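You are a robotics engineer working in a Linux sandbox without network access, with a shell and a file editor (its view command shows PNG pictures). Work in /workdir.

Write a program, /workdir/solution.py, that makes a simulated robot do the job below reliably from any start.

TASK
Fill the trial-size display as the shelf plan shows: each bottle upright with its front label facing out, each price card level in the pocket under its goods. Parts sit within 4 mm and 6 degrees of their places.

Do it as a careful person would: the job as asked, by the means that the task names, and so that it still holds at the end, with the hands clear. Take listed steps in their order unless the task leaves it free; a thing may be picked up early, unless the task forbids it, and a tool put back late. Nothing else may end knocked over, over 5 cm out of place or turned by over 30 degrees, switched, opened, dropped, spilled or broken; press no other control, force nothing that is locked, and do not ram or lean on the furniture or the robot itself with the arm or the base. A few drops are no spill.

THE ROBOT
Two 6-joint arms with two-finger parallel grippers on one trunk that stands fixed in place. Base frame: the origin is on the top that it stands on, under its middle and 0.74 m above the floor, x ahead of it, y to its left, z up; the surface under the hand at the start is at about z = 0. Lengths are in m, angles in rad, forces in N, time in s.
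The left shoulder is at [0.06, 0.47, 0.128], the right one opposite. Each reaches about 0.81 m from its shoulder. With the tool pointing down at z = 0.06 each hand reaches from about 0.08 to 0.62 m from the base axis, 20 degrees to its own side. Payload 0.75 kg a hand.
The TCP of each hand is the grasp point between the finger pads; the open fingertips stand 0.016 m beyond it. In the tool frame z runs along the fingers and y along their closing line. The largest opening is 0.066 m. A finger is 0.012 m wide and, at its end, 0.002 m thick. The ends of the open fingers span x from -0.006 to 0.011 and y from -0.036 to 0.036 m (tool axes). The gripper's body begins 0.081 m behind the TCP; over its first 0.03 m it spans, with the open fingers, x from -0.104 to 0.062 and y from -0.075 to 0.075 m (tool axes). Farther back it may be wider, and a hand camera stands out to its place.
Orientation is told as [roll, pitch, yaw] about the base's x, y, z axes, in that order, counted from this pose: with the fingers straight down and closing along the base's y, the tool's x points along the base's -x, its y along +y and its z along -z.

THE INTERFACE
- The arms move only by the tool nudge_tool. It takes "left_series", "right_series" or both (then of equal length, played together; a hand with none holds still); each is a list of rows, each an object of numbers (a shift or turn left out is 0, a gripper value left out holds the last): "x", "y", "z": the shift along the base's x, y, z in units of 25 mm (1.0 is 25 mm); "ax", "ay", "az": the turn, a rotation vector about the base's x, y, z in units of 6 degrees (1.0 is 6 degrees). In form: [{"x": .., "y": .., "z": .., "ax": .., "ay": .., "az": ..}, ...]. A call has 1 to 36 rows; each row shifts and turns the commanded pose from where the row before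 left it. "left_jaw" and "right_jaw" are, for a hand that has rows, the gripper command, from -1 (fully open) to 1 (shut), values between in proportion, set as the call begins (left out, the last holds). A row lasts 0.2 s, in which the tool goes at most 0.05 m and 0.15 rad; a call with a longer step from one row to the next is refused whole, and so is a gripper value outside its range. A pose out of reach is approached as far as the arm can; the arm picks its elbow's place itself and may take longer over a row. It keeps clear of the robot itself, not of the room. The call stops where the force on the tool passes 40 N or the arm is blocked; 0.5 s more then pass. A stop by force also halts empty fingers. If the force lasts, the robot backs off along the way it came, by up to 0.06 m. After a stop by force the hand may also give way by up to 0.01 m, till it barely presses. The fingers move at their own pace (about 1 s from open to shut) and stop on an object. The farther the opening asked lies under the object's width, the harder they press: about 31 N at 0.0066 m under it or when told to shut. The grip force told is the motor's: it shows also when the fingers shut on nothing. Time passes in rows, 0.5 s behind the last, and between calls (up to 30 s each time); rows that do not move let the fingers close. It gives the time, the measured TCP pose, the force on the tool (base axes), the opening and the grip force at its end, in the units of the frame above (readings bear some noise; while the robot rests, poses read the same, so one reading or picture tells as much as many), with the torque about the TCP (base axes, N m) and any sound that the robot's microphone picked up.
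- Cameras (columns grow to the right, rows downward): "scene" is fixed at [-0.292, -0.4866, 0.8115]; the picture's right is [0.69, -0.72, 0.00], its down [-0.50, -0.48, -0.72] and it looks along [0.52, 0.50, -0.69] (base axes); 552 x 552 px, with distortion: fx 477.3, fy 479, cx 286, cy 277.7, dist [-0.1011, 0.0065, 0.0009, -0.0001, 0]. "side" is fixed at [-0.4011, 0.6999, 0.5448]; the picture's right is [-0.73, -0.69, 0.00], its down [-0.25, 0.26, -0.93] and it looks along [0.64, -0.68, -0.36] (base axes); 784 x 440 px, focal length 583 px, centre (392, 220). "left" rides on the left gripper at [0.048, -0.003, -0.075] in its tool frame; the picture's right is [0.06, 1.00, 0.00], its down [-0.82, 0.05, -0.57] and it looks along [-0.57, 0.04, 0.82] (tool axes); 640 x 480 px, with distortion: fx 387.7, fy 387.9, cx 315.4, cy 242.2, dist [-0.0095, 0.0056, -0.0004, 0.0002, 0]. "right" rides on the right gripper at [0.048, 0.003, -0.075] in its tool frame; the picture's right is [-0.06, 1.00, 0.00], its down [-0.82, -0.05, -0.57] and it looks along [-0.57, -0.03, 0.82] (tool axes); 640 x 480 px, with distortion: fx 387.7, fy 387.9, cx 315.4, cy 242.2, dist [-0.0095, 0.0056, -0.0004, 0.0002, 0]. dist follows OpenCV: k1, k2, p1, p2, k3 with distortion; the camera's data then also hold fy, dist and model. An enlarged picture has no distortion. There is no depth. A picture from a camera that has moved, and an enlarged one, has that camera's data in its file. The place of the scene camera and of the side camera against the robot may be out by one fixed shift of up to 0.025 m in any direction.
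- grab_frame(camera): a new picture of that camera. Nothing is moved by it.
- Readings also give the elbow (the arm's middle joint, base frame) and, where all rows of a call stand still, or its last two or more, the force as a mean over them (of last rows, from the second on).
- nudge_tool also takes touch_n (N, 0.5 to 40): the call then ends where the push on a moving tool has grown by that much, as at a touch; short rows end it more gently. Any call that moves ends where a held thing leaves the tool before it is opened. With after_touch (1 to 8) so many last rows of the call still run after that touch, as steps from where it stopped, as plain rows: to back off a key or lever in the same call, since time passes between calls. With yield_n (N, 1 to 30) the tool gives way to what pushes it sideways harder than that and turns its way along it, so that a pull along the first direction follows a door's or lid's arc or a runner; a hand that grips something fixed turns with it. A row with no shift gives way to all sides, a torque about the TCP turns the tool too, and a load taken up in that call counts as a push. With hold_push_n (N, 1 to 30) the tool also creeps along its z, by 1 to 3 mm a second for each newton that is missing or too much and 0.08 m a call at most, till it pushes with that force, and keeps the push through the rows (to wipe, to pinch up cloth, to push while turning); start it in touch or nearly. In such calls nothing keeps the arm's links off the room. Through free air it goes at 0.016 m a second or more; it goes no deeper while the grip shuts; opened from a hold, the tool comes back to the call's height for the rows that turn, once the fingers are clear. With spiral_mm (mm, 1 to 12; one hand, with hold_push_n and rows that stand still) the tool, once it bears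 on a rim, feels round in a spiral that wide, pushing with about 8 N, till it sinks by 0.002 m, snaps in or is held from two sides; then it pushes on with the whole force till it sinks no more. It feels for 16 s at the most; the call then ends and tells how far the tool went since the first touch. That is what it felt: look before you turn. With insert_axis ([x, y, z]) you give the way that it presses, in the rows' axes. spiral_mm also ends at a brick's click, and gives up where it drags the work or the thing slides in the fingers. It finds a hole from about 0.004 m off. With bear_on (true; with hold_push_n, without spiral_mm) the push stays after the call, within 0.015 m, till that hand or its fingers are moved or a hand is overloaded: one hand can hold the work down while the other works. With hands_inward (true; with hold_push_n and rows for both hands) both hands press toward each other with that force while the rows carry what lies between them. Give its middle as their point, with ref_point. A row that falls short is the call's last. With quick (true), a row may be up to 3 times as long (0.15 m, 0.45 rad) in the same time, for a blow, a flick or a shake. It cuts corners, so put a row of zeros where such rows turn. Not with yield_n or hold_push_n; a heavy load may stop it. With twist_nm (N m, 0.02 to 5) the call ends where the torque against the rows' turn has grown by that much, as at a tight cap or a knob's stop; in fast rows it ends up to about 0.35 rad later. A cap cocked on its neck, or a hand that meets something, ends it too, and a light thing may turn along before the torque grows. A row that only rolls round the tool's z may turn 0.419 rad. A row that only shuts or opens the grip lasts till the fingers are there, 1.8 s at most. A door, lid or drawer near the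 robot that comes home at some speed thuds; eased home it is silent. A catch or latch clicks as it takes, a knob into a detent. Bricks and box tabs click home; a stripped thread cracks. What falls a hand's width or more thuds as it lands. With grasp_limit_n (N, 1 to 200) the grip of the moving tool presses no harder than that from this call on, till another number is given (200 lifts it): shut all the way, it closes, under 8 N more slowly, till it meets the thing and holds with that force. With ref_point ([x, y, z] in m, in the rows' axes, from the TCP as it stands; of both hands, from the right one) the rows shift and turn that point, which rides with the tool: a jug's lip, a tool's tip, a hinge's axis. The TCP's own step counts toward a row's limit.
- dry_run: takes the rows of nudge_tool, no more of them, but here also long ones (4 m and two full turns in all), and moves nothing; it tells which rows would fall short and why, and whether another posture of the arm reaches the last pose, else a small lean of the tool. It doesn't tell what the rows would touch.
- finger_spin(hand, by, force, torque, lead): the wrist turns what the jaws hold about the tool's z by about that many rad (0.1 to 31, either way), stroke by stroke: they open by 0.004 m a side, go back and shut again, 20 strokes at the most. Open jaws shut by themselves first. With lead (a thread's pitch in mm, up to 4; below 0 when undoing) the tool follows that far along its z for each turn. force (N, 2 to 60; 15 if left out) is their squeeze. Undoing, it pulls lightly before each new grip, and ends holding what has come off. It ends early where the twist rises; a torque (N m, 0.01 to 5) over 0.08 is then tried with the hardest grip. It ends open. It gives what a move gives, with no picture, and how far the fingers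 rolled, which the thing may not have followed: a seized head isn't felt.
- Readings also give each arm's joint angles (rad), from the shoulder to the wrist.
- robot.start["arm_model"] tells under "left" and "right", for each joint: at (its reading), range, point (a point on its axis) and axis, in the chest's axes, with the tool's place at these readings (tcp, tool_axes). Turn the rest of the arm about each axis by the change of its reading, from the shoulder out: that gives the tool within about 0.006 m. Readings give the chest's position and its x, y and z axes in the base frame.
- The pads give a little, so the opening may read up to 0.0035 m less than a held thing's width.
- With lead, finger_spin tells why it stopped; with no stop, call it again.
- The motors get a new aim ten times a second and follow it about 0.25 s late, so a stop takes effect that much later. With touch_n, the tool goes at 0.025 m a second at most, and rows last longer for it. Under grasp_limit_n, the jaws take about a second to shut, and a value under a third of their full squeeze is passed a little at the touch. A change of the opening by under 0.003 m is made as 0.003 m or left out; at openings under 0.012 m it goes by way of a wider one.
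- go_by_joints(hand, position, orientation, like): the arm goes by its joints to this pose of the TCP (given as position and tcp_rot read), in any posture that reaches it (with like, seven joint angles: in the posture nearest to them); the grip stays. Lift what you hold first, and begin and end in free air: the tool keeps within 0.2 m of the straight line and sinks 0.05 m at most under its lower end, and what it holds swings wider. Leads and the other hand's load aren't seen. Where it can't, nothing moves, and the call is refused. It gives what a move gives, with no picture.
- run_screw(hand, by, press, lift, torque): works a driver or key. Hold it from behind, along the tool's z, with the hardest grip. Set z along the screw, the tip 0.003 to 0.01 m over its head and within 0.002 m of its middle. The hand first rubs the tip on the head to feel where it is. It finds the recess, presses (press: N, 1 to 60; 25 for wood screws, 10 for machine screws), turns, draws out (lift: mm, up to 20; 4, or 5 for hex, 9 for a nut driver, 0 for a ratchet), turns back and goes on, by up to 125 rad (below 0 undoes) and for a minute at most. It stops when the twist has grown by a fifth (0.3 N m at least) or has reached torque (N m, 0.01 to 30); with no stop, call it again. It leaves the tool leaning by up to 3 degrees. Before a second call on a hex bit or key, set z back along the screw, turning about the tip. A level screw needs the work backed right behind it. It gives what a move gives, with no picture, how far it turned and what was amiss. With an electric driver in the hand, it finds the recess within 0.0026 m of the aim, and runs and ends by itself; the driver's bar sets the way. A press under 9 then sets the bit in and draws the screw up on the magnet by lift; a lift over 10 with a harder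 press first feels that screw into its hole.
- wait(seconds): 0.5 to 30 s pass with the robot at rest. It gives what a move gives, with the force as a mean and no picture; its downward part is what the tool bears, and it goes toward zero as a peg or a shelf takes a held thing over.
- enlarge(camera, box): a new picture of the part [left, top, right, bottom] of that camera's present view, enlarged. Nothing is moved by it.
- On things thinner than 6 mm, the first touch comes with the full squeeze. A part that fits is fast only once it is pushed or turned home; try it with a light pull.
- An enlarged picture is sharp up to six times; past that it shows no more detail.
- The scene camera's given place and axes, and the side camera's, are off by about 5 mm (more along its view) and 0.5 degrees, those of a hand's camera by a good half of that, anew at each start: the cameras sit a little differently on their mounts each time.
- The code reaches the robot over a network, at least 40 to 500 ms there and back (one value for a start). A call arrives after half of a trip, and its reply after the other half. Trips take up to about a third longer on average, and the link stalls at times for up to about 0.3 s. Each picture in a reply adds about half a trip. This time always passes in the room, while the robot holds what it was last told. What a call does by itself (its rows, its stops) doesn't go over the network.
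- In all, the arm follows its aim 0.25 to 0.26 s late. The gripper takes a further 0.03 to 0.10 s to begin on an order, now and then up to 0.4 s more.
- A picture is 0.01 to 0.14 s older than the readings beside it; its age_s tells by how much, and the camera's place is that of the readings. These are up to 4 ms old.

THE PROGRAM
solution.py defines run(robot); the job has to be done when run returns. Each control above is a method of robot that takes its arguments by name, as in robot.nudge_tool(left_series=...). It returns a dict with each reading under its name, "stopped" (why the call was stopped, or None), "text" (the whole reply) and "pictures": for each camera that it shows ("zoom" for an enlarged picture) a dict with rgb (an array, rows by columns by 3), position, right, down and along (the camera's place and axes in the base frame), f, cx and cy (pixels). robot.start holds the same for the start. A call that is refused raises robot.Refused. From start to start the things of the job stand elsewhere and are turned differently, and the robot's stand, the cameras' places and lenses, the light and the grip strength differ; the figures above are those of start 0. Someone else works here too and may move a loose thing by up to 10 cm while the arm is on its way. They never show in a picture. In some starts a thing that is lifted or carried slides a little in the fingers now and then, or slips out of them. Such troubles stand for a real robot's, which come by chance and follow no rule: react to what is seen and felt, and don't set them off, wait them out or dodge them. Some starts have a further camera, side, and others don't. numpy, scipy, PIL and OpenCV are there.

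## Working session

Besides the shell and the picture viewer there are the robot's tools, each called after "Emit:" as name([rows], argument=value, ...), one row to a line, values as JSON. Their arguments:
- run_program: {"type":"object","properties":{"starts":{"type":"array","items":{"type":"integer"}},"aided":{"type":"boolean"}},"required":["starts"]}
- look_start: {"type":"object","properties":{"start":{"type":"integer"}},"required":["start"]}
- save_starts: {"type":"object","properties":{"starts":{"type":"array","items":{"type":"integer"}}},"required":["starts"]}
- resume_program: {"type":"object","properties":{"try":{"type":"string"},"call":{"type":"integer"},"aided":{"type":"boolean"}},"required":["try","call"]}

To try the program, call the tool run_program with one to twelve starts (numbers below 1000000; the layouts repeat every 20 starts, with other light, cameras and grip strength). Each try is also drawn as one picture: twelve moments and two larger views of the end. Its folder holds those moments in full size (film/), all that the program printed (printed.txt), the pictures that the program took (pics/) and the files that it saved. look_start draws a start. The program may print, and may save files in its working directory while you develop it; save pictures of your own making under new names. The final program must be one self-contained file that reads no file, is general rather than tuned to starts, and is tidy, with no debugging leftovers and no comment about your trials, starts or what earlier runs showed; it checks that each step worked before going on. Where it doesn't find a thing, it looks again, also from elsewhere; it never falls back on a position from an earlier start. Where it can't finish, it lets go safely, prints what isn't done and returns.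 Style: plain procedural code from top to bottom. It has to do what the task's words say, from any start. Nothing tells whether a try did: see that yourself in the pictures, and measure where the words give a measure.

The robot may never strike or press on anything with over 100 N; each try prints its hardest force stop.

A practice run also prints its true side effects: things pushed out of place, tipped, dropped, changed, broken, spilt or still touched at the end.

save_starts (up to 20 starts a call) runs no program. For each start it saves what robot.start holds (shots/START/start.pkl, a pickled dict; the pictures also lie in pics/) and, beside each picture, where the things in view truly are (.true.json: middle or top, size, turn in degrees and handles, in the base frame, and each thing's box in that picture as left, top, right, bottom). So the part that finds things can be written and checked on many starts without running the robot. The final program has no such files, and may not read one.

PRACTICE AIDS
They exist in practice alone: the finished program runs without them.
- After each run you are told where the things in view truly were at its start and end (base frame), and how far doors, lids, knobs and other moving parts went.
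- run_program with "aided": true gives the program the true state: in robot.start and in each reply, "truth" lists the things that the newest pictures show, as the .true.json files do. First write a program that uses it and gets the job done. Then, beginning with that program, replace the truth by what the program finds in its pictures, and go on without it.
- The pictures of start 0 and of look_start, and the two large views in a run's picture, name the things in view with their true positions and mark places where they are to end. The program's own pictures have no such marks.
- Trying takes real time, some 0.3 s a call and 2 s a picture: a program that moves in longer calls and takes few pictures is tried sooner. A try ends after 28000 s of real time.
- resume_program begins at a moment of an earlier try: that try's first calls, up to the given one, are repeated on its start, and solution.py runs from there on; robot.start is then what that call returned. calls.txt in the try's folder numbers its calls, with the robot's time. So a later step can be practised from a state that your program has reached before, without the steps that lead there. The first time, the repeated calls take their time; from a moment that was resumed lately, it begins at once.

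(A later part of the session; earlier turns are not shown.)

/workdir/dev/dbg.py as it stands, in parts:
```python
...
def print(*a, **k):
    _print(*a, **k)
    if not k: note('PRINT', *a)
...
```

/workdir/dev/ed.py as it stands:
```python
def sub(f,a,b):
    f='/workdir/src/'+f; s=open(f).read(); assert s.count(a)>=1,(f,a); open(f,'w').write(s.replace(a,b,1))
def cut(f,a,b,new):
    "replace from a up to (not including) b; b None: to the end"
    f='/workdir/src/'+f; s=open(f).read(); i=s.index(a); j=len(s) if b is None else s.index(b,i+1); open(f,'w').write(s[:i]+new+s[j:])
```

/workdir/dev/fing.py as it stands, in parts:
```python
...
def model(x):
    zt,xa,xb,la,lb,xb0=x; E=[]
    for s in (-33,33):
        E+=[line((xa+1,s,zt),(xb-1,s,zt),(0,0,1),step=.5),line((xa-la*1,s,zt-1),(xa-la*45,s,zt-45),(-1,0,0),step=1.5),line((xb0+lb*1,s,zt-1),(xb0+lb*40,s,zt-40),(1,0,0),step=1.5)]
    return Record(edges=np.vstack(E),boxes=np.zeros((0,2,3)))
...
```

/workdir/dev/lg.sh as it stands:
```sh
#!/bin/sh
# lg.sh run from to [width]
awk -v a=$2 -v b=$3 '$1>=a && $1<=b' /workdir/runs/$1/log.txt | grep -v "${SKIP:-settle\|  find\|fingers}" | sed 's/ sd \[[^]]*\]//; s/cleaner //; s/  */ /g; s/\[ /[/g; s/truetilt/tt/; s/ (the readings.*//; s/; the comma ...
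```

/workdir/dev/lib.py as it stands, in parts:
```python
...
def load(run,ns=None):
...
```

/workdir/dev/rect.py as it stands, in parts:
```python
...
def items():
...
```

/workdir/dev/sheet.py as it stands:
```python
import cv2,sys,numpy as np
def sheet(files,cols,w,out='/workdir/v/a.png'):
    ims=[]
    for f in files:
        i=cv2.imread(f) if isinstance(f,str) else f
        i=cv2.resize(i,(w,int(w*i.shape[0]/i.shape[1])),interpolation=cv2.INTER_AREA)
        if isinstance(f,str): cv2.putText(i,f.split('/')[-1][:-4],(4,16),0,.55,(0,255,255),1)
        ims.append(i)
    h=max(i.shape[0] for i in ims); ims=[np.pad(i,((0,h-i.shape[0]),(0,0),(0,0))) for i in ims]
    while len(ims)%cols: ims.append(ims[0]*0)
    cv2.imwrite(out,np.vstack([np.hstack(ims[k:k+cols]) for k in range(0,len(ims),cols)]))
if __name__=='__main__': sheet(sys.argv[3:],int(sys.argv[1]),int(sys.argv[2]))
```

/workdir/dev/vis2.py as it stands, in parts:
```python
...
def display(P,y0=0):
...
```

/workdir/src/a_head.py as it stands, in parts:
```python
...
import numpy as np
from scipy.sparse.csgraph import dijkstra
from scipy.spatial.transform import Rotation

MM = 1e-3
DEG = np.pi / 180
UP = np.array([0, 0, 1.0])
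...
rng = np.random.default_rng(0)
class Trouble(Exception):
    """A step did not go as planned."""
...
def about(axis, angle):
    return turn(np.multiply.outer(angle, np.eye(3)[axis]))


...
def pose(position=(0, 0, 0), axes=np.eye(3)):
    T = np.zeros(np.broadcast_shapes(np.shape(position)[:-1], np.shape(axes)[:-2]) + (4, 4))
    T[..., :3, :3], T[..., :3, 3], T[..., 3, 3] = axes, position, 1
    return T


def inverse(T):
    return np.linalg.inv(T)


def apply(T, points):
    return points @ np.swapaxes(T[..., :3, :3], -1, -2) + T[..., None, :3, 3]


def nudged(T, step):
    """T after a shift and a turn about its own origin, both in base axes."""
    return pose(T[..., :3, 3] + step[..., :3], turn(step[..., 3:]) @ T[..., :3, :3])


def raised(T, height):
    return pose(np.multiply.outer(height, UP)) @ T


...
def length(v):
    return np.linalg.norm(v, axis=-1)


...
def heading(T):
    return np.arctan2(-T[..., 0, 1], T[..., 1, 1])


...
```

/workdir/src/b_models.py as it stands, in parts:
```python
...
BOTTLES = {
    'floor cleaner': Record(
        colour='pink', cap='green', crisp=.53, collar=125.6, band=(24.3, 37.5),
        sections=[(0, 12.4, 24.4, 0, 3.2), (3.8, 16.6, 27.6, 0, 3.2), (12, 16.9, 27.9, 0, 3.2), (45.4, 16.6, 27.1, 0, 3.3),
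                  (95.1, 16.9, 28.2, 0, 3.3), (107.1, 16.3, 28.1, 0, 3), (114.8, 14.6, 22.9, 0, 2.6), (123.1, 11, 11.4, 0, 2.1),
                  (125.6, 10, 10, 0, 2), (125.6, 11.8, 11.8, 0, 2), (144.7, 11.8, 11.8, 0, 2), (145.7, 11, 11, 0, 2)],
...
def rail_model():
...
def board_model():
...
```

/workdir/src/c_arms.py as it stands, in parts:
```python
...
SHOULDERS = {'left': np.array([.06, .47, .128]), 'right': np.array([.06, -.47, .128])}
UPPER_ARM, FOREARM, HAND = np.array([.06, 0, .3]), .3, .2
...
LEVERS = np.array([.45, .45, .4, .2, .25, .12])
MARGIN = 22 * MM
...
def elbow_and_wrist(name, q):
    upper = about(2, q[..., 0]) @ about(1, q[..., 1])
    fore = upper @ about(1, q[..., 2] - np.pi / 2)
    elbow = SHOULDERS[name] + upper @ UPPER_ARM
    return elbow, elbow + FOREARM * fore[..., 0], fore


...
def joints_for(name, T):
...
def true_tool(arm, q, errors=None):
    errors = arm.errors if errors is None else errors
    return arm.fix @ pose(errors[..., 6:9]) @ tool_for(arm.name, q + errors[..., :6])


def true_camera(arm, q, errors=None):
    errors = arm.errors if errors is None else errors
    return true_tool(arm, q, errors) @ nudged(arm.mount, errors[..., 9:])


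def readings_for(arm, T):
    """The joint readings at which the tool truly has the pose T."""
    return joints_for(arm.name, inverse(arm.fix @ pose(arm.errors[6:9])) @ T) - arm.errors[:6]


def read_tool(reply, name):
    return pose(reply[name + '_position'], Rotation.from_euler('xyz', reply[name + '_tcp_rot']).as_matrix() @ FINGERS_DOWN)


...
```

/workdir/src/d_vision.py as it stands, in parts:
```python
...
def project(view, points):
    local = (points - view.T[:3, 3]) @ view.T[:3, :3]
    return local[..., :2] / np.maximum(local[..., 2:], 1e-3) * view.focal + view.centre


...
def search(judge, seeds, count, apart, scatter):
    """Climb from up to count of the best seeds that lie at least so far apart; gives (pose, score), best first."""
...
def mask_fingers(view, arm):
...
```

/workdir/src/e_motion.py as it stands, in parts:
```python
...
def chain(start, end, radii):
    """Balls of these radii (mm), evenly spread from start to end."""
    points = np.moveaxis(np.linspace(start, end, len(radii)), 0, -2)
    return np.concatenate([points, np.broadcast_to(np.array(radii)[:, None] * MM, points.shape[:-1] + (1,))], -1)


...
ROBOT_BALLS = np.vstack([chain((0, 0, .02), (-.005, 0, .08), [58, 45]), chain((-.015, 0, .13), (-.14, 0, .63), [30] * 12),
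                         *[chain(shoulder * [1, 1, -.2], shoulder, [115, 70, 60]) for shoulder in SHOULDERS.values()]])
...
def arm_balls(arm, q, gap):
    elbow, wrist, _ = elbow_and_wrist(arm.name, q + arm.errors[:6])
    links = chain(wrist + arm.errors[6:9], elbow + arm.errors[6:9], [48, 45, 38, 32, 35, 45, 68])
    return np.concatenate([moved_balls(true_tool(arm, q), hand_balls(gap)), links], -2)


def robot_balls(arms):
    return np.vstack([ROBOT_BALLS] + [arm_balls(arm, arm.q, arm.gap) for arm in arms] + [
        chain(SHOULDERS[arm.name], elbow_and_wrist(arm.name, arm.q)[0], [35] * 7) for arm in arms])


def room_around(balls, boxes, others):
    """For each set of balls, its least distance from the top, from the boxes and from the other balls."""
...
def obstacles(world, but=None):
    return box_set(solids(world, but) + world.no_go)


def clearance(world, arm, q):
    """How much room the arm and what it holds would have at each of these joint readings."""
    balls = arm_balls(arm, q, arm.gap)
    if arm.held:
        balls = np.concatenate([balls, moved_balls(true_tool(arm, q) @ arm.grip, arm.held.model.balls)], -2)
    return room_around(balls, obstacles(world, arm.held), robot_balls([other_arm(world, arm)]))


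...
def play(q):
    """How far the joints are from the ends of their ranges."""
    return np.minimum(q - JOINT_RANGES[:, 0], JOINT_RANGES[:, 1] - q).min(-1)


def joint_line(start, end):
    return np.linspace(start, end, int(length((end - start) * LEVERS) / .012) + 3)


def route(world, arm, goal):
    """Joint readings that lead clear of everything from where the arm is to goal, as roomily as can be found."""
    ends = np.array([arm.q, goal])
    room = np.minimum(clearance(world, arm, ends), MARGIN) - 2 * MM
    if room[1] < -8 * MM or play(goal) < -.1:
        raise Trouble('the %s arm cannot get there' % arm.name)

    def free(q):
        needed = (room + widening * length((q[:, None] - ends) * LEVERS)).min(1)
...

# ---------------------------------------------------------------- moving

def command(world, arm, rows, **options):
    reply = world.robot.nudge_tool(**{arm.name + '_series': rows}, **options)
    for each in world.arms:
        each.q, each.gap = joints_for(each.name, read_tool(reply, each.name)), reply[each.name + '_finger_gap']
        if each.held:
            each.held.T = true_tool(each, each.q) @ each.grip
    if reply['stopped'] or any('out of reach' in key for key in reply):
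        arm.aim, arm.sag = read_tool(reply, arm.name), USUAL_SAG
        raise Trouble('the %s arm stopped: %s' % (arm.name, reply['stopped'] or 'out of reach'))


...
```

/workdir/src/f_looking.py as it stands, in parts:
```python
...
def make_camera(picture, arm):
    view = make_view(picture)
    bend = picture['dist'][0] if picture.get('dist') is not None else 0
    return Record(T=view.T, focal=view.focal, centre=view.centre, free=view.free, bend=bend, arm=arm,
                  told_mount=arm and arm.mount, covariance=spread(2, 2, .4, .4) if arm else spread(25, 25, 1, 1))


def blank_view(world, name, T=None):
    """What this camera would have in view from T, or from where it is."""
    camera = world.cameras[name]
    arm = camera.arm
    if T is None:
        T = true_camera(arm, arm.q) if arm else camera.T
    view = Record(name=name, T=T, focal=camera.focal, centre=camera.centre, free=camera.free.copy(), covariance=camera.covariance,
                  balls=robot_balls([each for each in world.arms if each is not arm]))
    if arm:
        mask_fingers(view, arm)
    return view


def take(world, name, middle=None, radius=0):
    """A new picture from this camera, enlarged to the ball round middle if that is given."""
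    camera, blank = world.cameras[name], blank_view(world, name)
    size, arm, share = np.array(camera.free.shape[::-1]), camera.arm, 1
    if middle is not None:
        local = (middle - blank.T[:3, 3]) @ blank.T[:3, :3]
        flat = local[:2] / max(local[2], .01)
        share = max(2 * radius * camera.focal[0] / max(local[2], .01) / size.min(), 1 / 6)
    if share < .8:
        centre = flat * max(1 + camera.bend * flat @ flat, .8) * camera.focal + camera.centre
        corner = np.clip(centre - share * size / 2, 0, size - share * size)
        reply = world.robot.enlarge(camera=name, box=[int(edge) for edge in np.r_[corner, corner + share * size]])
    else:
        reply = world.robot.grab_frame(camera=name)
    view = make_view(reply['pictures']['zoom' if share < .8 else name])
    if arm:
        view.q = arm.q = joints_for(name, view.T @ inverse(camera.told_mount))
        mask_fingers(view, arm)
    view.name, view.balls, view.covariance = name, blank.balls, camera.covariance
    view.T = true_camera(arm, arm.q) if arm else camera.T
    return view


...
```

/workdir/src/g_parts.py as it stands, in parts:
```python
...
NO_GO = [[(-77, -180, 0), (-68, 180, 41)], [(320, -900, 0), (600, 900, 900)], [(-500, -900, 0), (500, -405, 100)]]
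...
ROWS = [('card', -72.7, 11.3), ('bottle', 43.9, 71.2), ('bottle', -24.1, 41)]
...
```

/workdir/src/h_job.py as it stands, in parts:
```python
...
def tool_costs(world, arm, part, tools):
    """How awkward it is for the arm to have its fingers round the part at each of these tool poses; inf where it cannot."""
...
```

```bash
cd /workdir && SKIP="xxx" dev/lg.sh 013_start5 2434 2460 150; SKIP="xxx" dev/lg.sh 013_start1 3640 3670 150; grep -h "fingers 0.0" runs/013_start?/log.txt | awk '{printf "%s/%s ", $5,$6}'; grep -h SOUND runs/013_start?/log.txt | head; cd dev; python3 - <<'E'
from lib import *
for run in ('013_start1','013_start5','012_start40','012_start32','012_start39'):
    L=pickle.load(open(f'/workdir/runs/{run}/log.pkl','rb'))
    d=[d for d in L if len(d['fixtures'])==3][0]; D_,B,R=d['fixtures']
    print(run,(inverse(D_)@R)[:3,3]*1e3,heading(inverse(D_)@R)/DEG)
sheet([f'/workdir/runs/013_start5/im{n:03d}.jpg' for n in (87,88,89,298,299,300)],3,430)
E
```

```text
2434 settle 1 [-3.4 -13.8 -0.6 -0.9 -1.1 -0.8] [-1.2 -0.6 -0.9 0.1 0. 0.1] [-2.3, -0.6, -3.5]
2434 locate floor bottle im298-300 score 0.87 q 0.61 col 0.56 front 0.1 at [383.4 428.8 -0.2] -23 tilt 0 | err [-0.4 0. 0.7] yaw -0 tt 0 moved [0.1 -0
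2436 fingers 46.0 -> 45.8 0.1
2439 settle 1 [-5.6 1. 28.4 -0.1 -0.5 0.2] [0.9 -0.5 1.3 -0. -0.2 -0.2] [3.1, -0.3, -0.3]
2442 settle 1 [0.9 -0.5 23.3 -0. -0.2 -0.2] [0.2 -0.6 0.4 -0. -0.3 -0.3] [3.8, -0.9, 0.4]
2446 settle 2 [0.2 -0.6 3.4 -0. -0.3 -0.3] [0.1 0.1 -0.2 0. -0. 0. ] [3.4, -0.3, 0.4]
2447 fingers 0.0 -> 23.0 26.7
2450 STOP call 835 stopped in row 9 (left hand): the held thing left the tool
2450 PRINT the left arm stopped: stopped in row 9 (left hand): the held thing left the tool
2452 fingers 46.0 -> 45.5 0.0
2458 fingers 66.0 -> 65.5 0.1
3640 settle 2 [6.9 -1.4 -6.6 -1.1 0. 0.5] [0.4 1.4 -2. -0.1 0.1 0.1] [3.2, 8.6, 2.9]
3640 locate bathroom bottle im620-622 score 0.96 q 0.68 col 0.54 front 2.0 at [135.1 -35.4 -0.4] 150 tilt 0 | err [-0.3 1.1 0.5] yaw -0 tt 0 moved [-0
3644 fingers 46.0 -> 46.0 0.0
3647 settle 1 [3.5 0.2 28.7 -0. 0.3 0.1] [0.5 -0.2 1.3 0.1 0. -0.2] [2.1, 3.6, 0.6]
3651 settle 2 [0.5 -0.2 23.3 0.1 0. -0.2] [-0.5 -0.7 1.3 0.3 -0.1 -0.1] [2.0, 2.5, 1.9]
3660 settle 4 [-0.5 -0.7 4.3 0.3 -0.1 -0.1] [-0.5 -0.5 0.2 -0.2 0. -0.1] [-0.1, -2.9, -1.5]
3662 fingers 0.0 -> 23.2 33.5
3664 STOP call 1766 stopped in row 9 (right hand): the held thing left the tool
3664 PRINT the right arm stopped: stopped in row 9 (right hand): the held thing left the tool
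3666 fingers 46.0 -> 46.2 0.1
0.0/32.7 0.0/29.7 0.0/31.4 0.0/32.6 0.0/32.6 23.0/32.9 22.0/33.0 21.5/32.9 22.2/33.4 23.0/32.9 22.0/32.7 22.0/33.0 21.7/32.5 22.2/32.7 23.0/33.2 22.2/33.2 23.0/32.9 23.0/33.3 23.2/33.5 23.0/32.8 0.0/27.0 0.0/25.5 0.0/27.2 21.6/26.8 23.0/26.7 22.1/26.4 23.2/26.6 23.0/26.8 22.1/27.5 22.1/26.9 23.0/26.9 21.9/27.1 23.2/27.0 23.0/27.4 23.2/27.2 23.2/26.7 23.2/27.4 23.2/26.7 23.2/27.2 23.2/27.1 23.2/27.0 013_start1 [-153.7     0.76    0.  ] 0.00447142723399289
013_start5 [-154.74    0.25    0.  ] 0.28323928245775554
012_start40 [-147.8    -1.81    0.  ] 2.357404544057046
012_start32 [-148.27   -2.22    0.  ] 0.38666348015505614
012_start39 [-155.68   -2.45    0.  ] -0.4796551741849315
```

View /workdir/v/a.png

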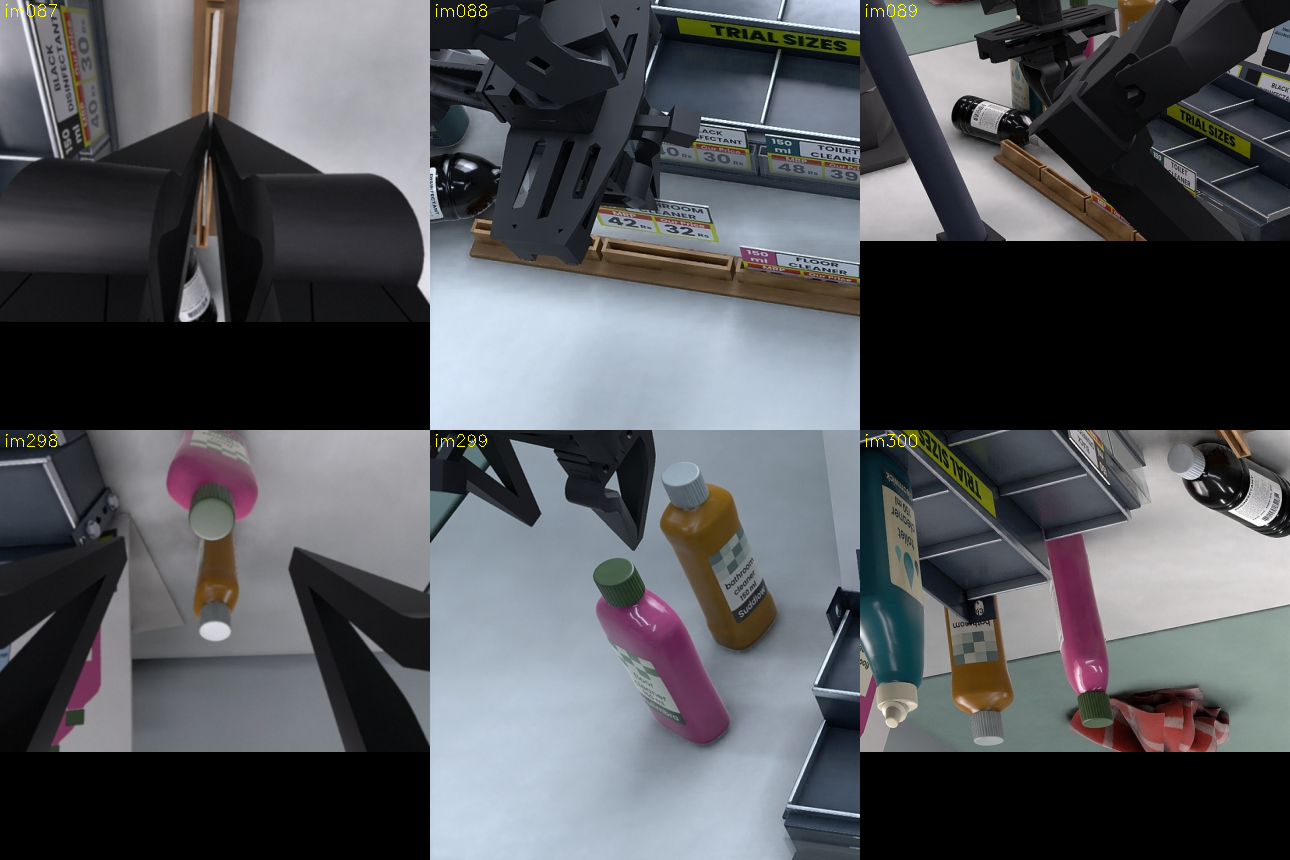

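```bash
cd /workdir/dev && sed -i 's/v.arms={h:Record(name=h,side=1 if h==.left. else -1,\*\*a)/v.arms={h:Record(name=h,fix=pose(),side=1 if h=="left" else -1,**a)/' lib.py && cat > balls.py <<'E'
from lib import *
import json
ims=[]
for run,ns in (('013_start5',(4,89,86)),('013_start1',(1,4,14))):
  for n,v in load(run,ns).items():
    im=(255*(v.rgb[...,::-1]/255.)**.6).astype(np.uint8).copy()
    for b in robot_balls(list(v.arms.values())):
        d=(b[:3]-v.T[:3,3])@v.T[:3,2]
        if d>.05: cv2.circle(im,project(v,b[:3]).astype(int),int(b[3]*v.focal[0]/d),(0,255,0),1)
    ims.append(im)
sheet(ims,3,520)
E
python3 balls.py
```

```text
(no output)
```

View /workdir/v/a.png

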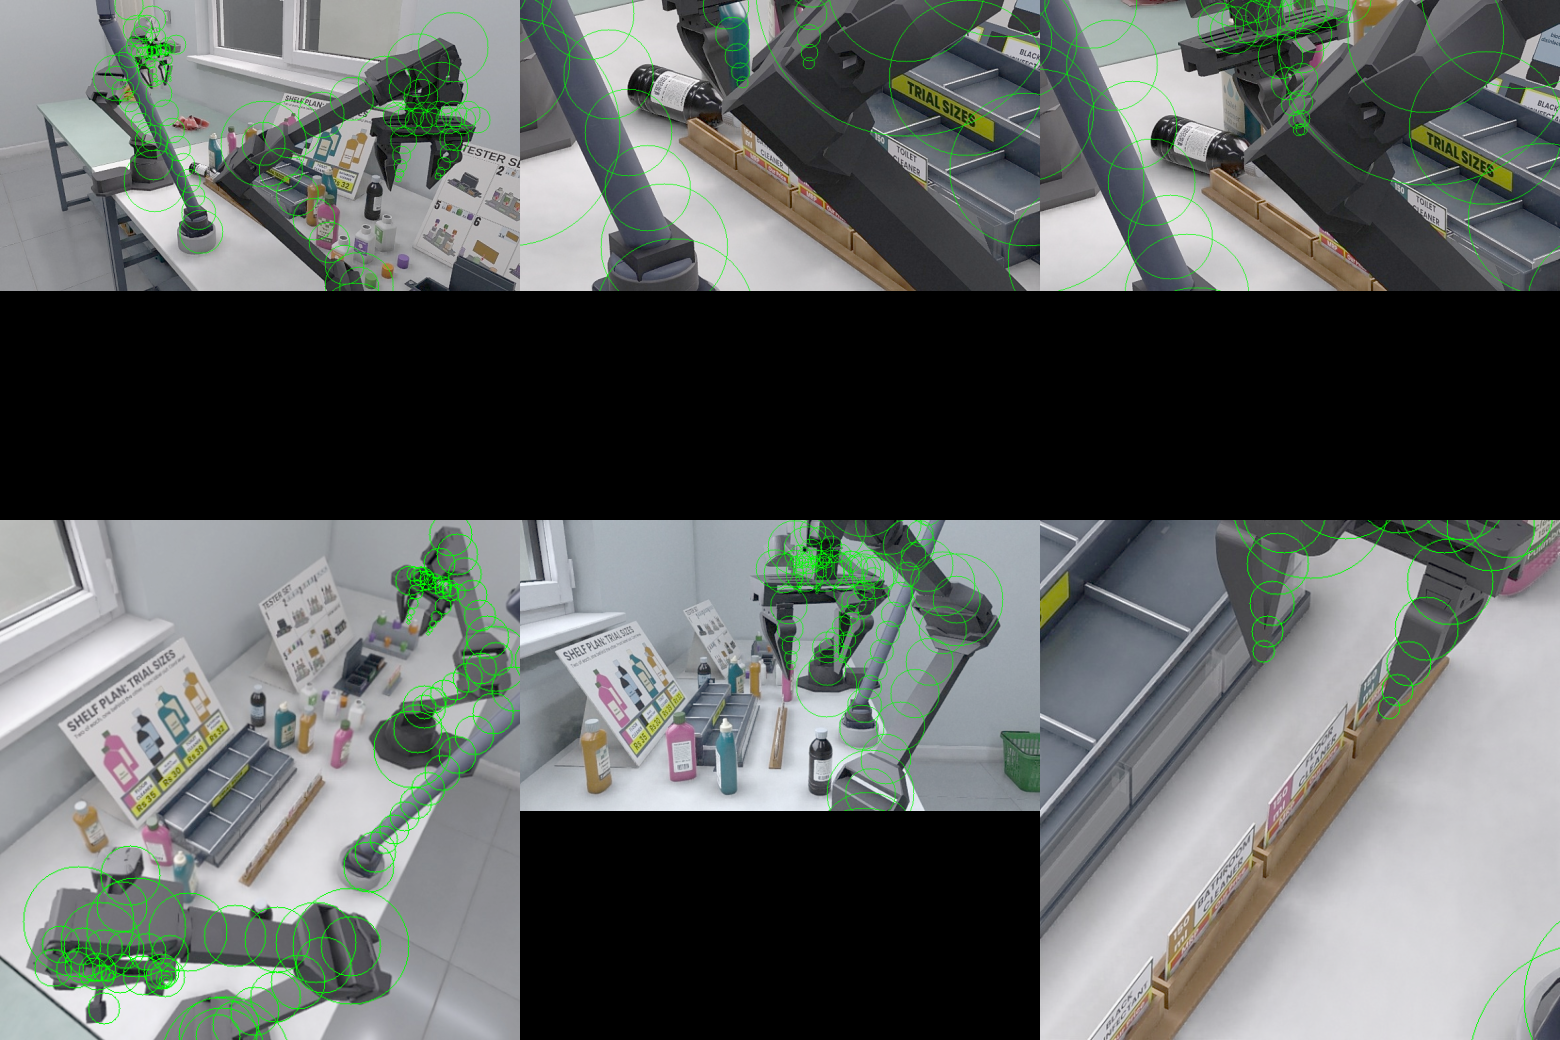

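```bash
cd /workdir && SKIP="settle\|fingers" dev/lg.sh 013_start5 0 270 200 | grep -v "locate [ftb]"; grep "CARRY\|PRINT" runs/013_start5/log.txt | awk '$1>2800' | cut -c1-150 | head -24;  grep "CARRY\|PRINT" runs/013_start1/log.txt | awk '$1>3200' | cut -c1-150
```

```text
43 survey [('scene', True), ('right', True), ('left', True), ('side', False), ('left', True), ('left', True), ('right', True), ('right', True)] [356.7 135. ] 0.3 [array([0.6, -0.9, 4. , 22.5, -10.7, 4
43 find floor bottle False im1-8 score 0.81 q 0.55 col 0.54 front 0.2 at [383.6 429.9 0.1] -23 tilt 1 | err [-0.4 1. 1. ] yaw 0 tt 0 cpu 2.5
43 find floor bottle False im1-8 score 0.78 q 0.49 col 0.54 front 0.5 at [271. -209.1 0.3] 22 tilt 0 | err [-0.7 -1.5 1.1] yaw -0 tt 0 cpu 2.4
43 find toilet bottle False im1-8 score 0.66 q 0.43 col 0.43 front -0.2 at [395.3 -86.2 -0.2] -17 tilt 0 | err [-0.3 -1.1 0.8] yaw 2 tt 0 cpu 3.0
43 find toilet bottle False im1-8 score 0.52 q 0.39 col 0.26 front -0.3 at [286.2 391.8 -0.6] -1 tilt 0 | err [-0.6 0.5 0.4] yaw -1 tt 0 cpu 3.1
43 find bathroom bottle False im1-8 score 0.60 q 0.53 col 0.18 front 0.6 at [473.2 427.1 0.4] 78 tilt 1 | err [-0. 1.3 1.4] yaw 1 tt 0 cpu 2.1
43 find bathroom bottle False im1-8 score 0.60 q 0.50 col 0.26 front 0.3 at [326.9 -106. 0.3] 85 tilt 0 | err [-0.3 -1. 1.2] yaw 1 tt 0 cpu 2.1
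43 find disinfectant bottle False im1-8 score 0.90 q 0.74 col 0.62 front 2.0 at [487.1 -181.4 0.7] -91 tilt 0 | err [0.5 -1.3 1.6] yaw -0 tt 0 cpu 1.5
43 find disinfectant bottle False im1-8 score 0.50 q 0.39 col 0.28 front 2.7 at [239.3 313.1 19.9] -73 tilt 89 | err [-7.2 19.5 -0.4] yaw 179 tt 90 cpu 4.8
103 find toilet bottle True im1-8 score 0.60 q 0.42 col 0.33 front -0.1 at [286.2 391.8 -0.6] -1 tilt 0 | err [-0.7 0.5 0.4] yaw -1 tt 0 cpu 3.1
130 find toilet bottle True im1-12 score 0.67 q 0.43 col 0.32 front 0.6 at [285.9 391.7 -0.6] -1 tilt 0 | err [-0.9 0.3 0.4] yaw -1 tt 0 cpu 3.7
149 find bathroom bottle True im1-8 score 0.60 q 0.53 col 0.18 front 0.6 at [473.1 427.1 0.4] 78 tilt 1 | err [-0. 1.3 1.4] yaw 1 tt 0 cpu 1.9
169 find bathroom bottle True im1-8 score 0.64 q 0.53 col 0.30 front 0.3 at [326.8 -106. 0.3] 85 tilt 0 | err [-0.3 -1.1 1.2] yaw 1 tt 0 cpu 2.4
194 find bathroom bottle True im1-15 score 0.70 q 0.52 col 0.33 front 0.9 at [326.7 -105.1 -0.2] 85 tilt 0 | err [-0.3 -0.2 0.7] yaw 1 tt 0 cpu 2.1
224 locate disinfectant bottle im1-8 score 0.90 q 0.74 col 0.62 front 1.9 at [487.1 -181.4 1. ] -91 tilt 1 | err [0.4 -1.3 1.9] yaw -0 tt 0 moved [0. 0. 0.3 0. -0.1 0.1] sc114/156 ri135/162 le62/91 si
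224 find disinfectant bottle True im1-8 score 0.53 q 0.44 col 0.27 front 3.0 at [240.7 315.1 17.8] -74 tilt 84 | err [-8.8 20. 2.9] yaw 178 tt 90 cpu 4.4
224 locate disinfectant bottle im1-8 score 0.50 q 0.42 col 0.25 front 2.0 at [240.5 315. 17.1] -74 tilt 84 | err [-8.7 20. 2.3] yaw 177 tt 90 moved [1.2 1.9 -2.8 4.3 2.2 2.6] sc88/163 ri83/164 le38/14
237 find disinfectant bottle True im1-17 score 0.72 q 0.61 col 0.42 front 3.5 at [203.8 418.7 21.4] 109 tilt 90 | err [-0.9 0.1 -0.6] yaw 0 tt 90 cpu 4.0
237 locate disinfectant bottle im1-17 score 0.72 q 0.61 col 0.42 front 3.5 at [203.8 418.7 21.4] 109 tilt 90 | err [-0.9 0.1 -0.6] yaw 0 tt 90 moved [-36.7 103.7 4.3 104.9 45.9 -135.8] sc126/171 ri117
266 CARRY call 68 disinfectant card left cost 2.6 [203. 272.6 4.3] -> [283.7 179.6 11.3] az 90 pitch -0 cpu 0.0
2820 CARRY call 1052 disinfectant bottle right cost 3.5 [ 489.6 -180.     1. ] -> [120.   1.   0.] az 135 pitch 7 cpu 2.6
2904 CARRY call 1093 disinfectant bottle left cost 1.0 [122.2   0.4   0.2] -> [400.3 180.3  71.2] az -75 pitch 7 cpu 0.0
3033 CARRY call 1156 floor cleaner bottle right cost 3.4 [ 271.  -209.     0.4] -> [135. -29.   0.] az -45 pitch -0 cpu 3.1
3115 NO CARRY bottle disinfectant 2
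3115 CARRY call 1203 toilet cleaner bottle right cost 3.4 [395.4 -85.3  -0.6] -> [332.8  89.9  41. ] az 60 pitch 30 cpu 0.0
3274 CARRY call 1302 bathroom cleaner bottle left cost 1.4 [473.2 427.1   0.8] -> [333.4  -0.1  41. ] az -45 pitch 15 cpu 0.0
3315 PRINT no free way for the left arm
3366 CARRY call 1346 floor cleaner bottle left cost 0.7 [136.2 -26.4  -0.4] -> [331.7 269.9  41. ] az 0 pitch 7 cpu 0.0
3463 NO CARRY bottle disinfectant 2
3463 CARRY call 1400 bathroom cleaner bottle left cost 1.3 [451.8 420.7  -0.4] -> [333.4  -0.1  41. ] az -45 pitch 15 cpu 0.0
3509 PRINT no free way for the left arm
3550 NO CARRY bottle disinfectant 2
3550 CARRY call 1443 bathroom cleaner bottle left cost 1.4 [453.8 420.4  -0.4] -> [333.4  -0.1  41. ] az -30 pitch 15 cpu 0.0
3569 PRINT no free way for the left arm
3610 NO CARRY bottle disinfectant 2
3610 CARRY call 1478 bathroom cleaner bottle left cost 1.3 [454.1 419.1  -0.3] -> [333.4  -0.1  41. ] az -45 pitch 15 cpu 0.0
3633 PRINT no free way for the left arm
3673 NO CARRY bottle disinfectant 2
3673 CARRY call 1515 bathroom cleaner bottle left cost 2.0 [456.8 418.9  -0.2] -> [333.4  -0.1  41. ] az -15 pitch 15 cpu 0.0
3694 PRINT no free way for the left arm
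3735 NO CARRY bottle disinfectant 2
3735 CARRY call 1551 bathroom cleaner bottle left cost 1.8 [458.3 420.2  -0. ] -> [333.4  -0.1  41. ] az -15 pitch 15 cpu 0.0
3758 PRINT no free way for the left arm
3799 NO CARRY bottle disinfectant 2
3216 CARRY call 1539 bathroom cleaner bottle left cost 3.9 [542.  255.7   0. ] -> [135.  -35.6   0. ] az -15 pitch 7 cpu 2.1
3265 PRINT no free way for the left arm
3316 CARRY call 1586 bathroom cleaner bottle left cost 3.7 [495.4 250.8  -0.5] -> [135.  -20.6   0. ] az -105 pitch 7 cpu 2.3
3353 PRINT no free way for the left arm
3398 CARRY call 1629 bathroom cleaner bottle left cost 3.8 [496.4 249.8  -0.7] -> [135.  -50.6   0. ] az -60 pitch 7 cpu 2.1
3432 PRINT no free way for the left arm
3470 CARRY call 1668 bathroom cleaner bottle left cost 4.0 [495.7 250.9  -0.8] -> [135.  -80.6   0. ] az -75 pitch 7 cpu 2.2
3507 PRINT no free way for the left arm
3547 CARRY call 1708 bathroom cleaner bottle left cost 3.9 [496.7 250.4  -0.9] -> [135.  -35.6   0. ] az -45 pitch 7 cpu 2.0
3619 CARRY call 1748 bathroom cleaner bottle right cost 1.0 [135.2 -35.9  -0.6] -> [ 321.  -159.4   41. ] az 0 pitch 7 cpu 0.0
3664 PRINT the right arm stopped: stopped in row 9 (right hand): the held thing left the tool; the commanded pose is now the measured one
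3680 CARRY call 1775 bathroom cleaner bottle right cost 1.1 [131.7 -40.    0.2] -> [ 321.  -159.4   41. ] az 15 pitch 7 cpu 0.0
3807 PRINT cpu 260 pics 652 calls 1840 time 3807.0
```

```bash
cd /workdir/dev && cat >> lib.py <<'E'
MODELS={(s,k):(bottle_model if s=='bottle' else card_model)(BOTTLES[k]) for s in ('bottle','card') for k in BOTTLES}
def world_at(run,n=None,time=None):
    L=pickle.load(open(f'/workdir/runs/{run}/log.pkl','rb'))
    d=[d for d in L if (d['n']==n if n else d['time']<=time)][-1]
    w=Record(display=Record(model=D,T=d['display']),places=[],d=d)
    w.parts=[Record(name=k+' '+s,sort=s,kind=k,T=T,model=MODELS[s,k],failures=0) for s,k,T in d['parts']]
    w.fixtures=[w.display]
    if len(d['fixtures'])==3:
        w.board,w.rail=Record(model=board_model(),T=d['fixtures'][1]),Record(model=rail_model(),T=d['fixtures'][2]); w.fixtures+=[w.board,w.rail]
    w.no_go=[Record(T=d['display'],model=Record(boxes=np.array(NO_GO)*MM))]
    w.arms=[Record(name=h,side=1 if h=='left' else -1,fix=pose(),sightings=[],**a) for h,a in d['arms'].items()]
    for a in w.arms:
        if a.held:
            t=true_tool(a,a.q); a.held=min([p for p in w.parts if p.name==a.held],key=lambda p:length(p.T[:2,3]-t[:2,3])); a.grip=inverse(t)@a.held.T
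    for kind,y in zip(['floor cleaner','disinfectant','toilet cleaner','bathroom cleaner'],(135,45,-45,-135)):
        for row,(sort,x,z) in enumerate(ROWS): w.places.append(Record(sort=sort,kind=kind,row=row,T=w.display.T@pose(np.array([x,y,z])*MM),part=None,tries=0))
    ys=[T[1,3] for s,k,T in [d for d in L if len(d['parts'])>=8][0]['parts']]; w.span=min(ys),max(ys)
    w.cameras={n:Record(arm=None) for n in ('left','right','scene','side')}
    return w
E
cat > r2.py <<'E'
from lib import *
import time
for run,t,tg in (('013_start5',3315,None),('013_start5',3509,None),('013_start1',3265,(.135,-.0356)),('013_start1',3353,(.135,-.0206))):
    w=world_at(run,time=t); a=[a for a in w.arms if a.held][0]; p=a.held
    if tg is None: target=w.places[-1].T
    else:
        c=[pose((*tg,0),about(2,y*DEG)) for y in range(0,360,15)]; cs=tool_costs(w,a,p,np.array(c)@inverse(a.grip)); target=c[cs.argmin()]
    goal=readings_for(a,raised(target,.028)@inverse(a.grip))
    print(run,t,a.q,goal,clearance(w,a,np.array([a.q,goal]))*1e3)
    for k in range(3):
        t0=time.time()
        try: r=route(w,a,goal); print('  ',len(r),'%.1fs'%(time.time()-t0),(true_tool(a,np.array(r))[:,:3,3]*1e3).round().astype(int).tolist())
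        except Trouble as e: print('  ',e,'%.1fs'%(time.time()-t0))
E
python3 r2.py
```

```text
013_start5 3315 [-0.19  0.07  1.7   0.16  1.19 -0.82] [-1.07  0.54  0.86  0.05  1.5  -0.33] [24.68 14.53]
   no free way for the left arm 5.6s
   no free way for the left arm 5.8s
   no free way for the left arm 5.4sTraceback (most recent call last):
  File "/workdir/dev/r2.py", line 4, in <module>
    w=world_at(run,time=t); a=[a for a in w.arms if a.held][0]; p=a.held
                              ~~~~~~~~~~~~~~~~~~~~~~~~~~~~~^^^
IndexError: list index out of range
```

```bash
cd /workdir/dev && cat > /tmp/e3.py <<'E'
from ed import *
sub('a_head.py',"from scipy.sparse.csgraph import dijkstra\n","from scipy.sparse import csr_matrix\nfrom scipy.sparse.csgraph import dijkstra\nfrom scipy.spatial import cKDTree\n")
cut('e_motion.py',"def route(","\n\n# ---------------------------------------------------------------- moving",'''def toll(room):
    """How many times its length a way counts where it leaves this much room."""
    return 1 + (1.3 * MARGIN / np.maximum(room, 2 * MM)) ** 3


def waypoints(arm, ends, count):
    """Joint readings, scattered over the space between and round these two, through which a way might lead."""
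    tools = true_tool(arm, ends)
    low, high = tools[:, :3, 3].min(0) - (.22, .12, .03), tools[:, :3, 3].max(0) + (.08, .12, .2)
    between = true_tool(arm, ends[0] + rng.random((count, 1)) * (ends[1] - ends[0]))
    between[:, :3, 3] = rng.uniform(low, high, (count, 3))
    close = [nudged(tool, rng.normal(size=(count // 12, 6)) * [.025, .025, .025, .06, .06, .1] + [0, 0, .04, 0, 0, 0]) for tool in tools]
    above = [raised(tool, np.arange(.02, .2, .02)) for tool in tools]
    q = readings_for(arm, np.vstack([nudged(between, rng.normal(size=(count, 6)) * [0, 0, 0, .2, .2, .25]), *close, *above]))
    return q[play(q) > 0]


def cheapest_way(nodes, pairs, guesses, cost, hop):
    """The cheapest way from the first node to the second over these pairs, whose guessed costs are checked as needed."""
    costs, checked = dict(zip(map(tuple, np.sort(pairs)), guesses)), set()
    for _ in range(150):
        graph = csr_matrix((np.fromiter(costs.values(), float) + hop, np.transpose(list(costs))), (len(nodes),) * 2)
        distances, previous = dijkstra(graph, False, 1, return_predecessors=True)
        if distances[0] > 1e5:
            break
        way = [0]
        while way[-1] != 1:
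            way.append(previous[way[-1]])
        fresh = {(min(pair), max(pair)) for pair in zip(way, way[1:])} - checked
        if not fresh:
            return nodes[way]
        costs.update({pair: cost(*nodes[list(pair)]) for pair in fresh})
        checked |= fresh
    return None


def route(world, arm, goal):
    """Joint readings that lead from where the arm is to goal, by a way that is short and roomy."""
    ends = np.array([arm.q, goal])
    room = clearance(world, arm, ends)
    if room[1] < -6 * MM or play(goal) < -.1:
        raise Trouble('the %s arm cannot get there' % arm.name)

    def least(q, margin, widening):
        return np.minimum((room - 2 * MM + widening * length((q[:, None] - ends) * LEVERS)).min(1), margin)

    def cost(start, end):
        q = joint_line(start, end)
        gaps = clearance(world, arm, q)
        return length((end - start) * LEVERS) * toll(gaps).mean() + 1e6 * (gaps < least(q, 6 * MM, .05)).any()

    direct = joint_line(*ends)
    if (clearance(world, arm, direct) > least(direct, 2 * MARGIN, .3)).all():
        return [goal]
    for count in (2500, 6000, 12000):
        nodes = waypoints(arm, ends, count)
        gaps = clearance(world, arm, nodes)
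        free = gaps > least(nodes, 6 * MM, .05)
        nodes, tolls = np.vstack([ends, nodes[free]]), toll(np.r_[room, gaps[free]])
        spans, neighbours = cKDTree(nodes * LEVERS).query(nodes * LEVERS, range(2, min(len(nodes), 16) + 1))
        pairs = np.column_stack([np.repeat(np.arange(len(nodes)), neighbours.shape[1]), neighbours.ravel()])
        way = cheapest_way(nodes, pairs, spans.ravel() * tolls[pairs].mean(1), cost, .005)
        if way is not None:
            way = np.vstack([ends, way[1:-1]])
            pairs = np.column_stack(np.triu_indices(len(way), 1))
            return cheapest_way(way, pairs, length((way[pairs[:, 0]] - way[pairs[:, 1]]) * LEVERS), cost, .08)[1:]
    raise Trouble('no free way for the %s arm' % arm.name)
''')
sub('e_motion.py',"""    return np.vstack([ROBOT_BALLS] + [arm_balls(arm, arm.q, arm.gap) for arm in arms] + [
        chain(SHOULDERS[arm.name], elbow_and_wrist(arm.name, arm.q)[0], [35] * 7) for arm in arms])
""","""    balls = [ROBOT_BALLS]
    for arm in arms:
        shoulder, q = SHOULDERS[arm.name] + arm.errors[6:9], arm.q + arm.errors[:6]
        corner = shoulder + about(2, q[0]) @ about(1, q[1]) @ (UPPER_ARM * UP)
        balls += [arm_balls(arm, arm.q, arm.gap), chain(shoulder, corner, [40, 38, 36, 36, 36, 36, 40, 50])]
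    return np.vstack(balls)
""")
# readings before each hand picture
sub('e_motion.py',"""def command(world, arm, rows, **options):
    reply = world.robot.nudge_tool(**{arm.name + '_series': rows}, **options)
    for each in world.arms:
        each.q, each.gap = joints_for(each.name, read_tool(reply, each.name)), reply[each.name + '_finger_gap']
        if each.held:
            each.held.T = true_tool(each, each.q) @ each.grip
""","""def take_readings(world, reply):
    for arm in world.arms:
        arm.q, arm.gap = joints_for(arm.name, read_tool(reply, arm.name)), reply[arm.name + '_finger_gap']
        if arm.held:
            arm.held.T = true_tool(arm, arm.q) @ arm.grip


def command(world, arm, rows, **options):
    reply = world.robot.nudge_tool(**{arm.name + '_series': rows}, **options)
    take_readings(world, reply)
""")
sub('f_looking.py',"""arm=arm,
                  told_mount=arm and arm.mount, covariance""","""arm=arm,
                  covariance""")
sub('f_looking.py',"""    camera, blank = world.cameras[name], blank_view(world, name)
    size, arm, share = np.array(camera.free.shape[::-1]), camera.arm, 1
""","""    camera = world.cameras[name]
    size, arm, share = np.array(camera.free.shape[::-1]), camera.arm, 1
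    if arm:
        take_readings(world, world.robot.wait(seconds=.5))
    blank = blank_view(world, name)
""")
sub('f_looking.py',"""        view.q = arm.q = joints_for(name, view.T @ inverse(camera.told_mount))
""","""        view.q = arm.q
""")
sub('f_looking.py',"""    view.name, view.balls, view.covariance = name, blank.balls, camera.covariance
    view.T = true_camera(arm, arm.q) if arm else camera.T
""","""    view.name, view.T, view.balls, view.covariance = name, blank.T, blank.balls, camera.covariance
""")
cut('f_looking.py',"def blank_view","def take(",'''def blank_view(world, name):
    """What this camera has in view, without a picture."""
    camera = world.cameras[name]
    arm = camera.arm
    view = Record(name=name, T=true_camera(arm, arm.q) if arm else camera.T, focal=camera.focal, centre=camera.centre,
                  free=camera.free.copy(), balls=robot_balls([each for each in world.arms if each is not arm]))
    if arm:
        mask_fingers(view, arm)
    return view


''')
E
PYTHONPATH=. python3 /tmp/e3.py; sed -i "s/('013_start5',3509,None),//; s/,('013_start1',3353,(.135,-.0206))/,('013_start1',3340,(.135,-.0206))/" r2.py; python3 - <<'E'
s=open('/workdir/dev/r2.py').read()
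s=s.replace("round().astype(int).tolist())","round().astype(int).tolist(),[int(clearance(w,a,joint_line(u,v)).min()*1e3) for u,v in zip([a.q]+list(r),r)])")
s=s.replace("w=world_at(run,time=t);","w=world_at(run,time=t)\n    while not any(a.held for a in w.arms): t-=5; w=world_at(run,time=t)\n   ")
open('/workdir/dev/r2.py','w').write(s)
E
python3 r2.py
```

```text
013_start5 3315 [-0.19  0.07  1.7   0.16  1.19 -0.82] [-1.07  0.54  0.86  0.05  1.5  -0.33] [24.68 14.53]
   4 0.5s [[326, 333, 368], [284, 141, 319], [260, 26, 330], [335, -2, 212]] [24, 50, 34, 14]
   5 0.5s [[430, 425, 301], [347, 338, 411], [279, 87, 387], [294, -8, 237], [335, -2, 212]] [24, 49, 51, 29, 14]
   5 0.5s [[466, 385, 331], [408, 304, 402], [205, 121, 387], [297, -7, 241], [335, -2, 212]] [24, 38, 34, 38, 14]
013_start1 3215 [-1.14  0.56  0.94  0.15  1.22 -0.35] [-1.22  0.37  1.29 -0.45  1.31  1.25] [-0.56 20.11]
   5 0.3s [[307, -58, 248], [295, -67, 262], [219, -34, 209], [142, -35, 219], [142, -35, 179]] [0, 36, 17, 30, 20]
   4 0.4s [[304, -72, 211], [239, -30, 345], [125, -27, 230], [142, -35, 179]] [0, 11, 24, 20]
   3 0.3s [[307, -63, 213], [186, -17, 350], [142, -35, 179]] [0, 15, 19]
013_start1 3305 [-0.48  0.42  1.27  0.07  1.36 -0.73] [-1.34  0.4   1.2  -0.13  1.46  0.78] [-2.01 27.  ]
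   4 0.4s [[497, 250, 165], [388, 274, 310], [228, 131, 271], [134, -23, 174]] [-2, 17, 24, 24]
   4 0.4s [[500, 260, 174], [323, 176, 292], [198, 96, 309], [134, -23, 174]] [-2, 25, 27, 26]
   4 0.4s [[497, 250, 165], [250, 182, 277], [143, 17, 215], [134, -23, 174]] [-2, 17, 53, 26]
```

```bash
cd /workdir/dev && sed -i 's/for _ in range(150):/for _ in range(400):/' ../src/e_motion.py && cat > r3.py <<'E'
from lib import *
import time
for t in (266,3463):
    w=world_at('013_start5',time=t)
    p=[p for p in w.parts if p.T[2,2]<.5][0]; print(p.T[:3,3],p.T[:3,2], apply(p.T,np.array([[0,0,.128]])))
    for a in w.arms:
        tools=p.T@p.model.grasps; q=readings_for(a,tools)
        ok=(abs(tools[:,2,1])<.15)&(tools[:,2,2]<-.45)
        balls=arm_balls(a,q[ok],.046); balls[:,10:,3]+=6*MM; balls[:,:4,3]-=4*MM
        room=np.array([room_around(balls[:,[k]],obstacles(w,p),ROBOT_BALLS) for k in range(balls.shape[1])]).T
        for T,pl,r,qq in list(zip(tools[ok],play(q[ok]),room,q[ok]))[:12 if a.name=='left' else 0]: print(a.name,'%.2f'%pl,qq,T[:3,2],T[:3,0],'%.1f'%(r.min()*1e3),r.argmin())
E
python3 r3.py
```

```text
[0.2  0.42 0.02] [ 0.32 -0.95 -0.  ] [[0.24 0.3  0.02]]
left 0.31 [-0.94  0.61  1.78  0.21  1.79  0.23] [-0.31  0.81 -0.5 ] [-0.1   0.49  0.86] -40.0 22
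left 0.41 [-0.92  0.52  1.84  0.19  1.69  0.24] [-0.3   0.74 -0.61] [-0.14  0.59  0.79] -40.0 22
left 0.52 [-0.91  0.44  1.9   0.16  1.58  0.25] [-0.28  0.65 -0.7 ] [-0.18  0.69  0.71] -38.0 22
left 0.63 [-0.88  0.35  1.97  0.14  1.47  0.27] [-0.25  0.56 -0.79] [-0.21  0.77  0.61] -24.9 22
left 0.74 [-0.86  0.27  2.04  0.11  1.36  0.3 ] [-0.22  0.45 -0.86] [-0.24  0.83  0.5 ] -7.8 22
left 0.01 [-0.85  0.24  2.07  0.11  1.36 -2.84] [-0.22  0.45 -0.86] [ 0.24 -0.83 -0.5 ] -3.6 2
left -0.01 [-0.88  0.33  1.99  0.14  1.47 -2.86] [-0.25  0.56 -0.79] [ 0.21 -0.77 -0.61] -4.2 2
left -0.03 [-0.9   0.41  1.92  0.17  1.59 -2.88] [-0.28  0.65 -0.7 ] [ 0.18 -0.69 -0.71] -10.0 24
left -0.05 [-0.92  0.5   1.86  0.19  1.69 -2.9 ] [-0.3   0.74 -0.61] [ 0.14 -0.59 -0.79] -21.2 24
left -0.06 [-0.93  0.58  1.79  0.21  1.8  -2.91] [-0.31  0.81 -0.5 ] [ 0.1  -0.49 -0.86] -20.8 24
[0.2  0.42 0.02] [ 0.32 -0.95 -0.  ] [[0.24 0.3  0.02]]
left 0.31 [-0.94  0.6   1.78  0.21  1.79  0.23] [-0.31  0.81 -0.5 ] [-0.1   0.49  0.86] -44.4 26
left 0.41 [-0.93  0.52  1.84  0.18  1.69  0.24] [-0.3   0.74 -0.61] [-0.14  0.59  0.79] -40.0 22
left 0.52 [-0.91  0.43  1.91  0.16  1.58  0.25] [-0.28  0.65 -0.7 ] [-0.18  0.69  0.71] -38.0 22
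left 0.63 [-0.89  0.35  1.98  0.13  1.47  0.27] [-0.25  0.56 -0.79] [-0.21  0.77  0.61] -33.3 22
left 0.75 [-0.86  0.26  2.05  0.11  1.35  0.3 ] [-0.22  0.45 -0.86] [-0.24  0.83  0.5 ] -26.0 15
left 0.01 [-0.86  0.24  2.07  0.11  1.36 -2.84] [-0.22  0.45 -0.86] [ 0.24 -0.83 -0.5 ] -26.0 10
left -0.02 [-0.88  0.32  2.    0.14  1.47 -2.87] [-0.25  0.56 -0.79] [ 0.21 -0.77 -0.61] -26.0 10
left -0.04 [-0.9   0.41  1.93  0.16  1.58 -2.89] [-0.28  0.65 -0.7 ] [ 0.18 -0.69 -0.71] -26.0 10
left -0.05 [-0.92  0.49  1.86  0.19  1.69 -2.9 ] [-0.3   0.74 -0.61] [ 0.14 -0.59 -0.79] -26.0 10
left -0.06 [-0.94  0.58  1.8   0.21  1.8  -2.91] [-0.31  0.81 -0.5 ] [ 0.1  -0.49 -0.86] -40.8 26
```

```bash
cd /workdir && python3 - <<'E'
import re
for run in ('013_start1','013_start5'):
    card=False
    for l in open(f'runs/{run}/log.txt'):
        if 'CARRY' in l: card='card' in l; card and 'NO' not in l and print('\n',l.split()[4],end=': ')
        if card and 'held' in l and 'err' in l: e=re.search(r'err \[([^]]*)\]',l).group(1).split()
        if card and 'to go' in l:
            v=[float(x) for x in re.findall(r'-?\d+\.\d*',l[l.index('['):])]
            if abs(v[0])<10 and v[2]<42: print('(%.1f %.1f %.0f r%.1f e%s,%s)'%(v[0],v[1],v[2],v[3],e[0],e[1]),end=' ')
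E
cd dev; python3 - <<'E'
from lib import *
V=load('013_start1',(25,31,37,40))
sheet([(255*(v.rgb[...,::-1]/255.)**.6).astype(np.uint8) for v in V.values()],2,640)
E
```

```text
 floor: (-2.3 -1.0 34 r0.0 e0.7,-0.) (-0.8 1.4 27 r0.4 e-0.3,0.2) (-2.9 -0.9 32 r-0.1 e-0.,0.2) (-1.7 1.3 27 r0.3 e-0.1,0.2) (-1.5 -1.1 38 r-0.3 e0.1,-0.) (-0.6 -1.7 22 r-1.1 e0.1,-0.2) 
 disinfectant: (-1.7 -0.1 36 r0.0 e-1.,0.9) (-1.2 0.8 23 r0.1 e-0.8,-0.2) 
 toilet: 
 toilet: 
 toilet: 
 toilet: 
 toilet: 
 toilet: 
 toilet: 
 toilet: 
 bathroom: 
 bathroom: (-2.3 -0.2 35 r-0.3 e-0.6,0.9) (-1.3 -0.8 24 r0.1 e-0.7,0.2) 
 disinfectant: (0.6 0.4 35 r0.1 e0.2,-0.6) (-0.0 0.8 22 r0.1 e-0.4,-0.2) 
 toilet: (2.4 0.1 38 r0.3 e0.1,-0.1) (2.5 1.0 29 r-0.2 e-0.1,0.1) (0.9 -0.6 35 r0.1 e-0.4,0.4) (2.7 0.9 29 r0.2 e0.1,-0.2) (1.2 -0.3 35 r-0.0 e-0.1,-0.3) (2.6 -0.1 29 r-0.1 e0.,-0.1) (1.4 -0.5 36 r0.1 e-0.8,0.5) (0.2 -1.3 23 r0.1 e-0.1,-0.3) 
 bathroom: 
 bathroom: 
 bathroom: 
 bathroom: 
 bathroom: 
 bathroom: 
 bathroom: 
 bathroom: 
 floor: 
 floor: 
 floor: 
 floor: 
 floor: 
 floor: 
 floor: 
 floor: 
```

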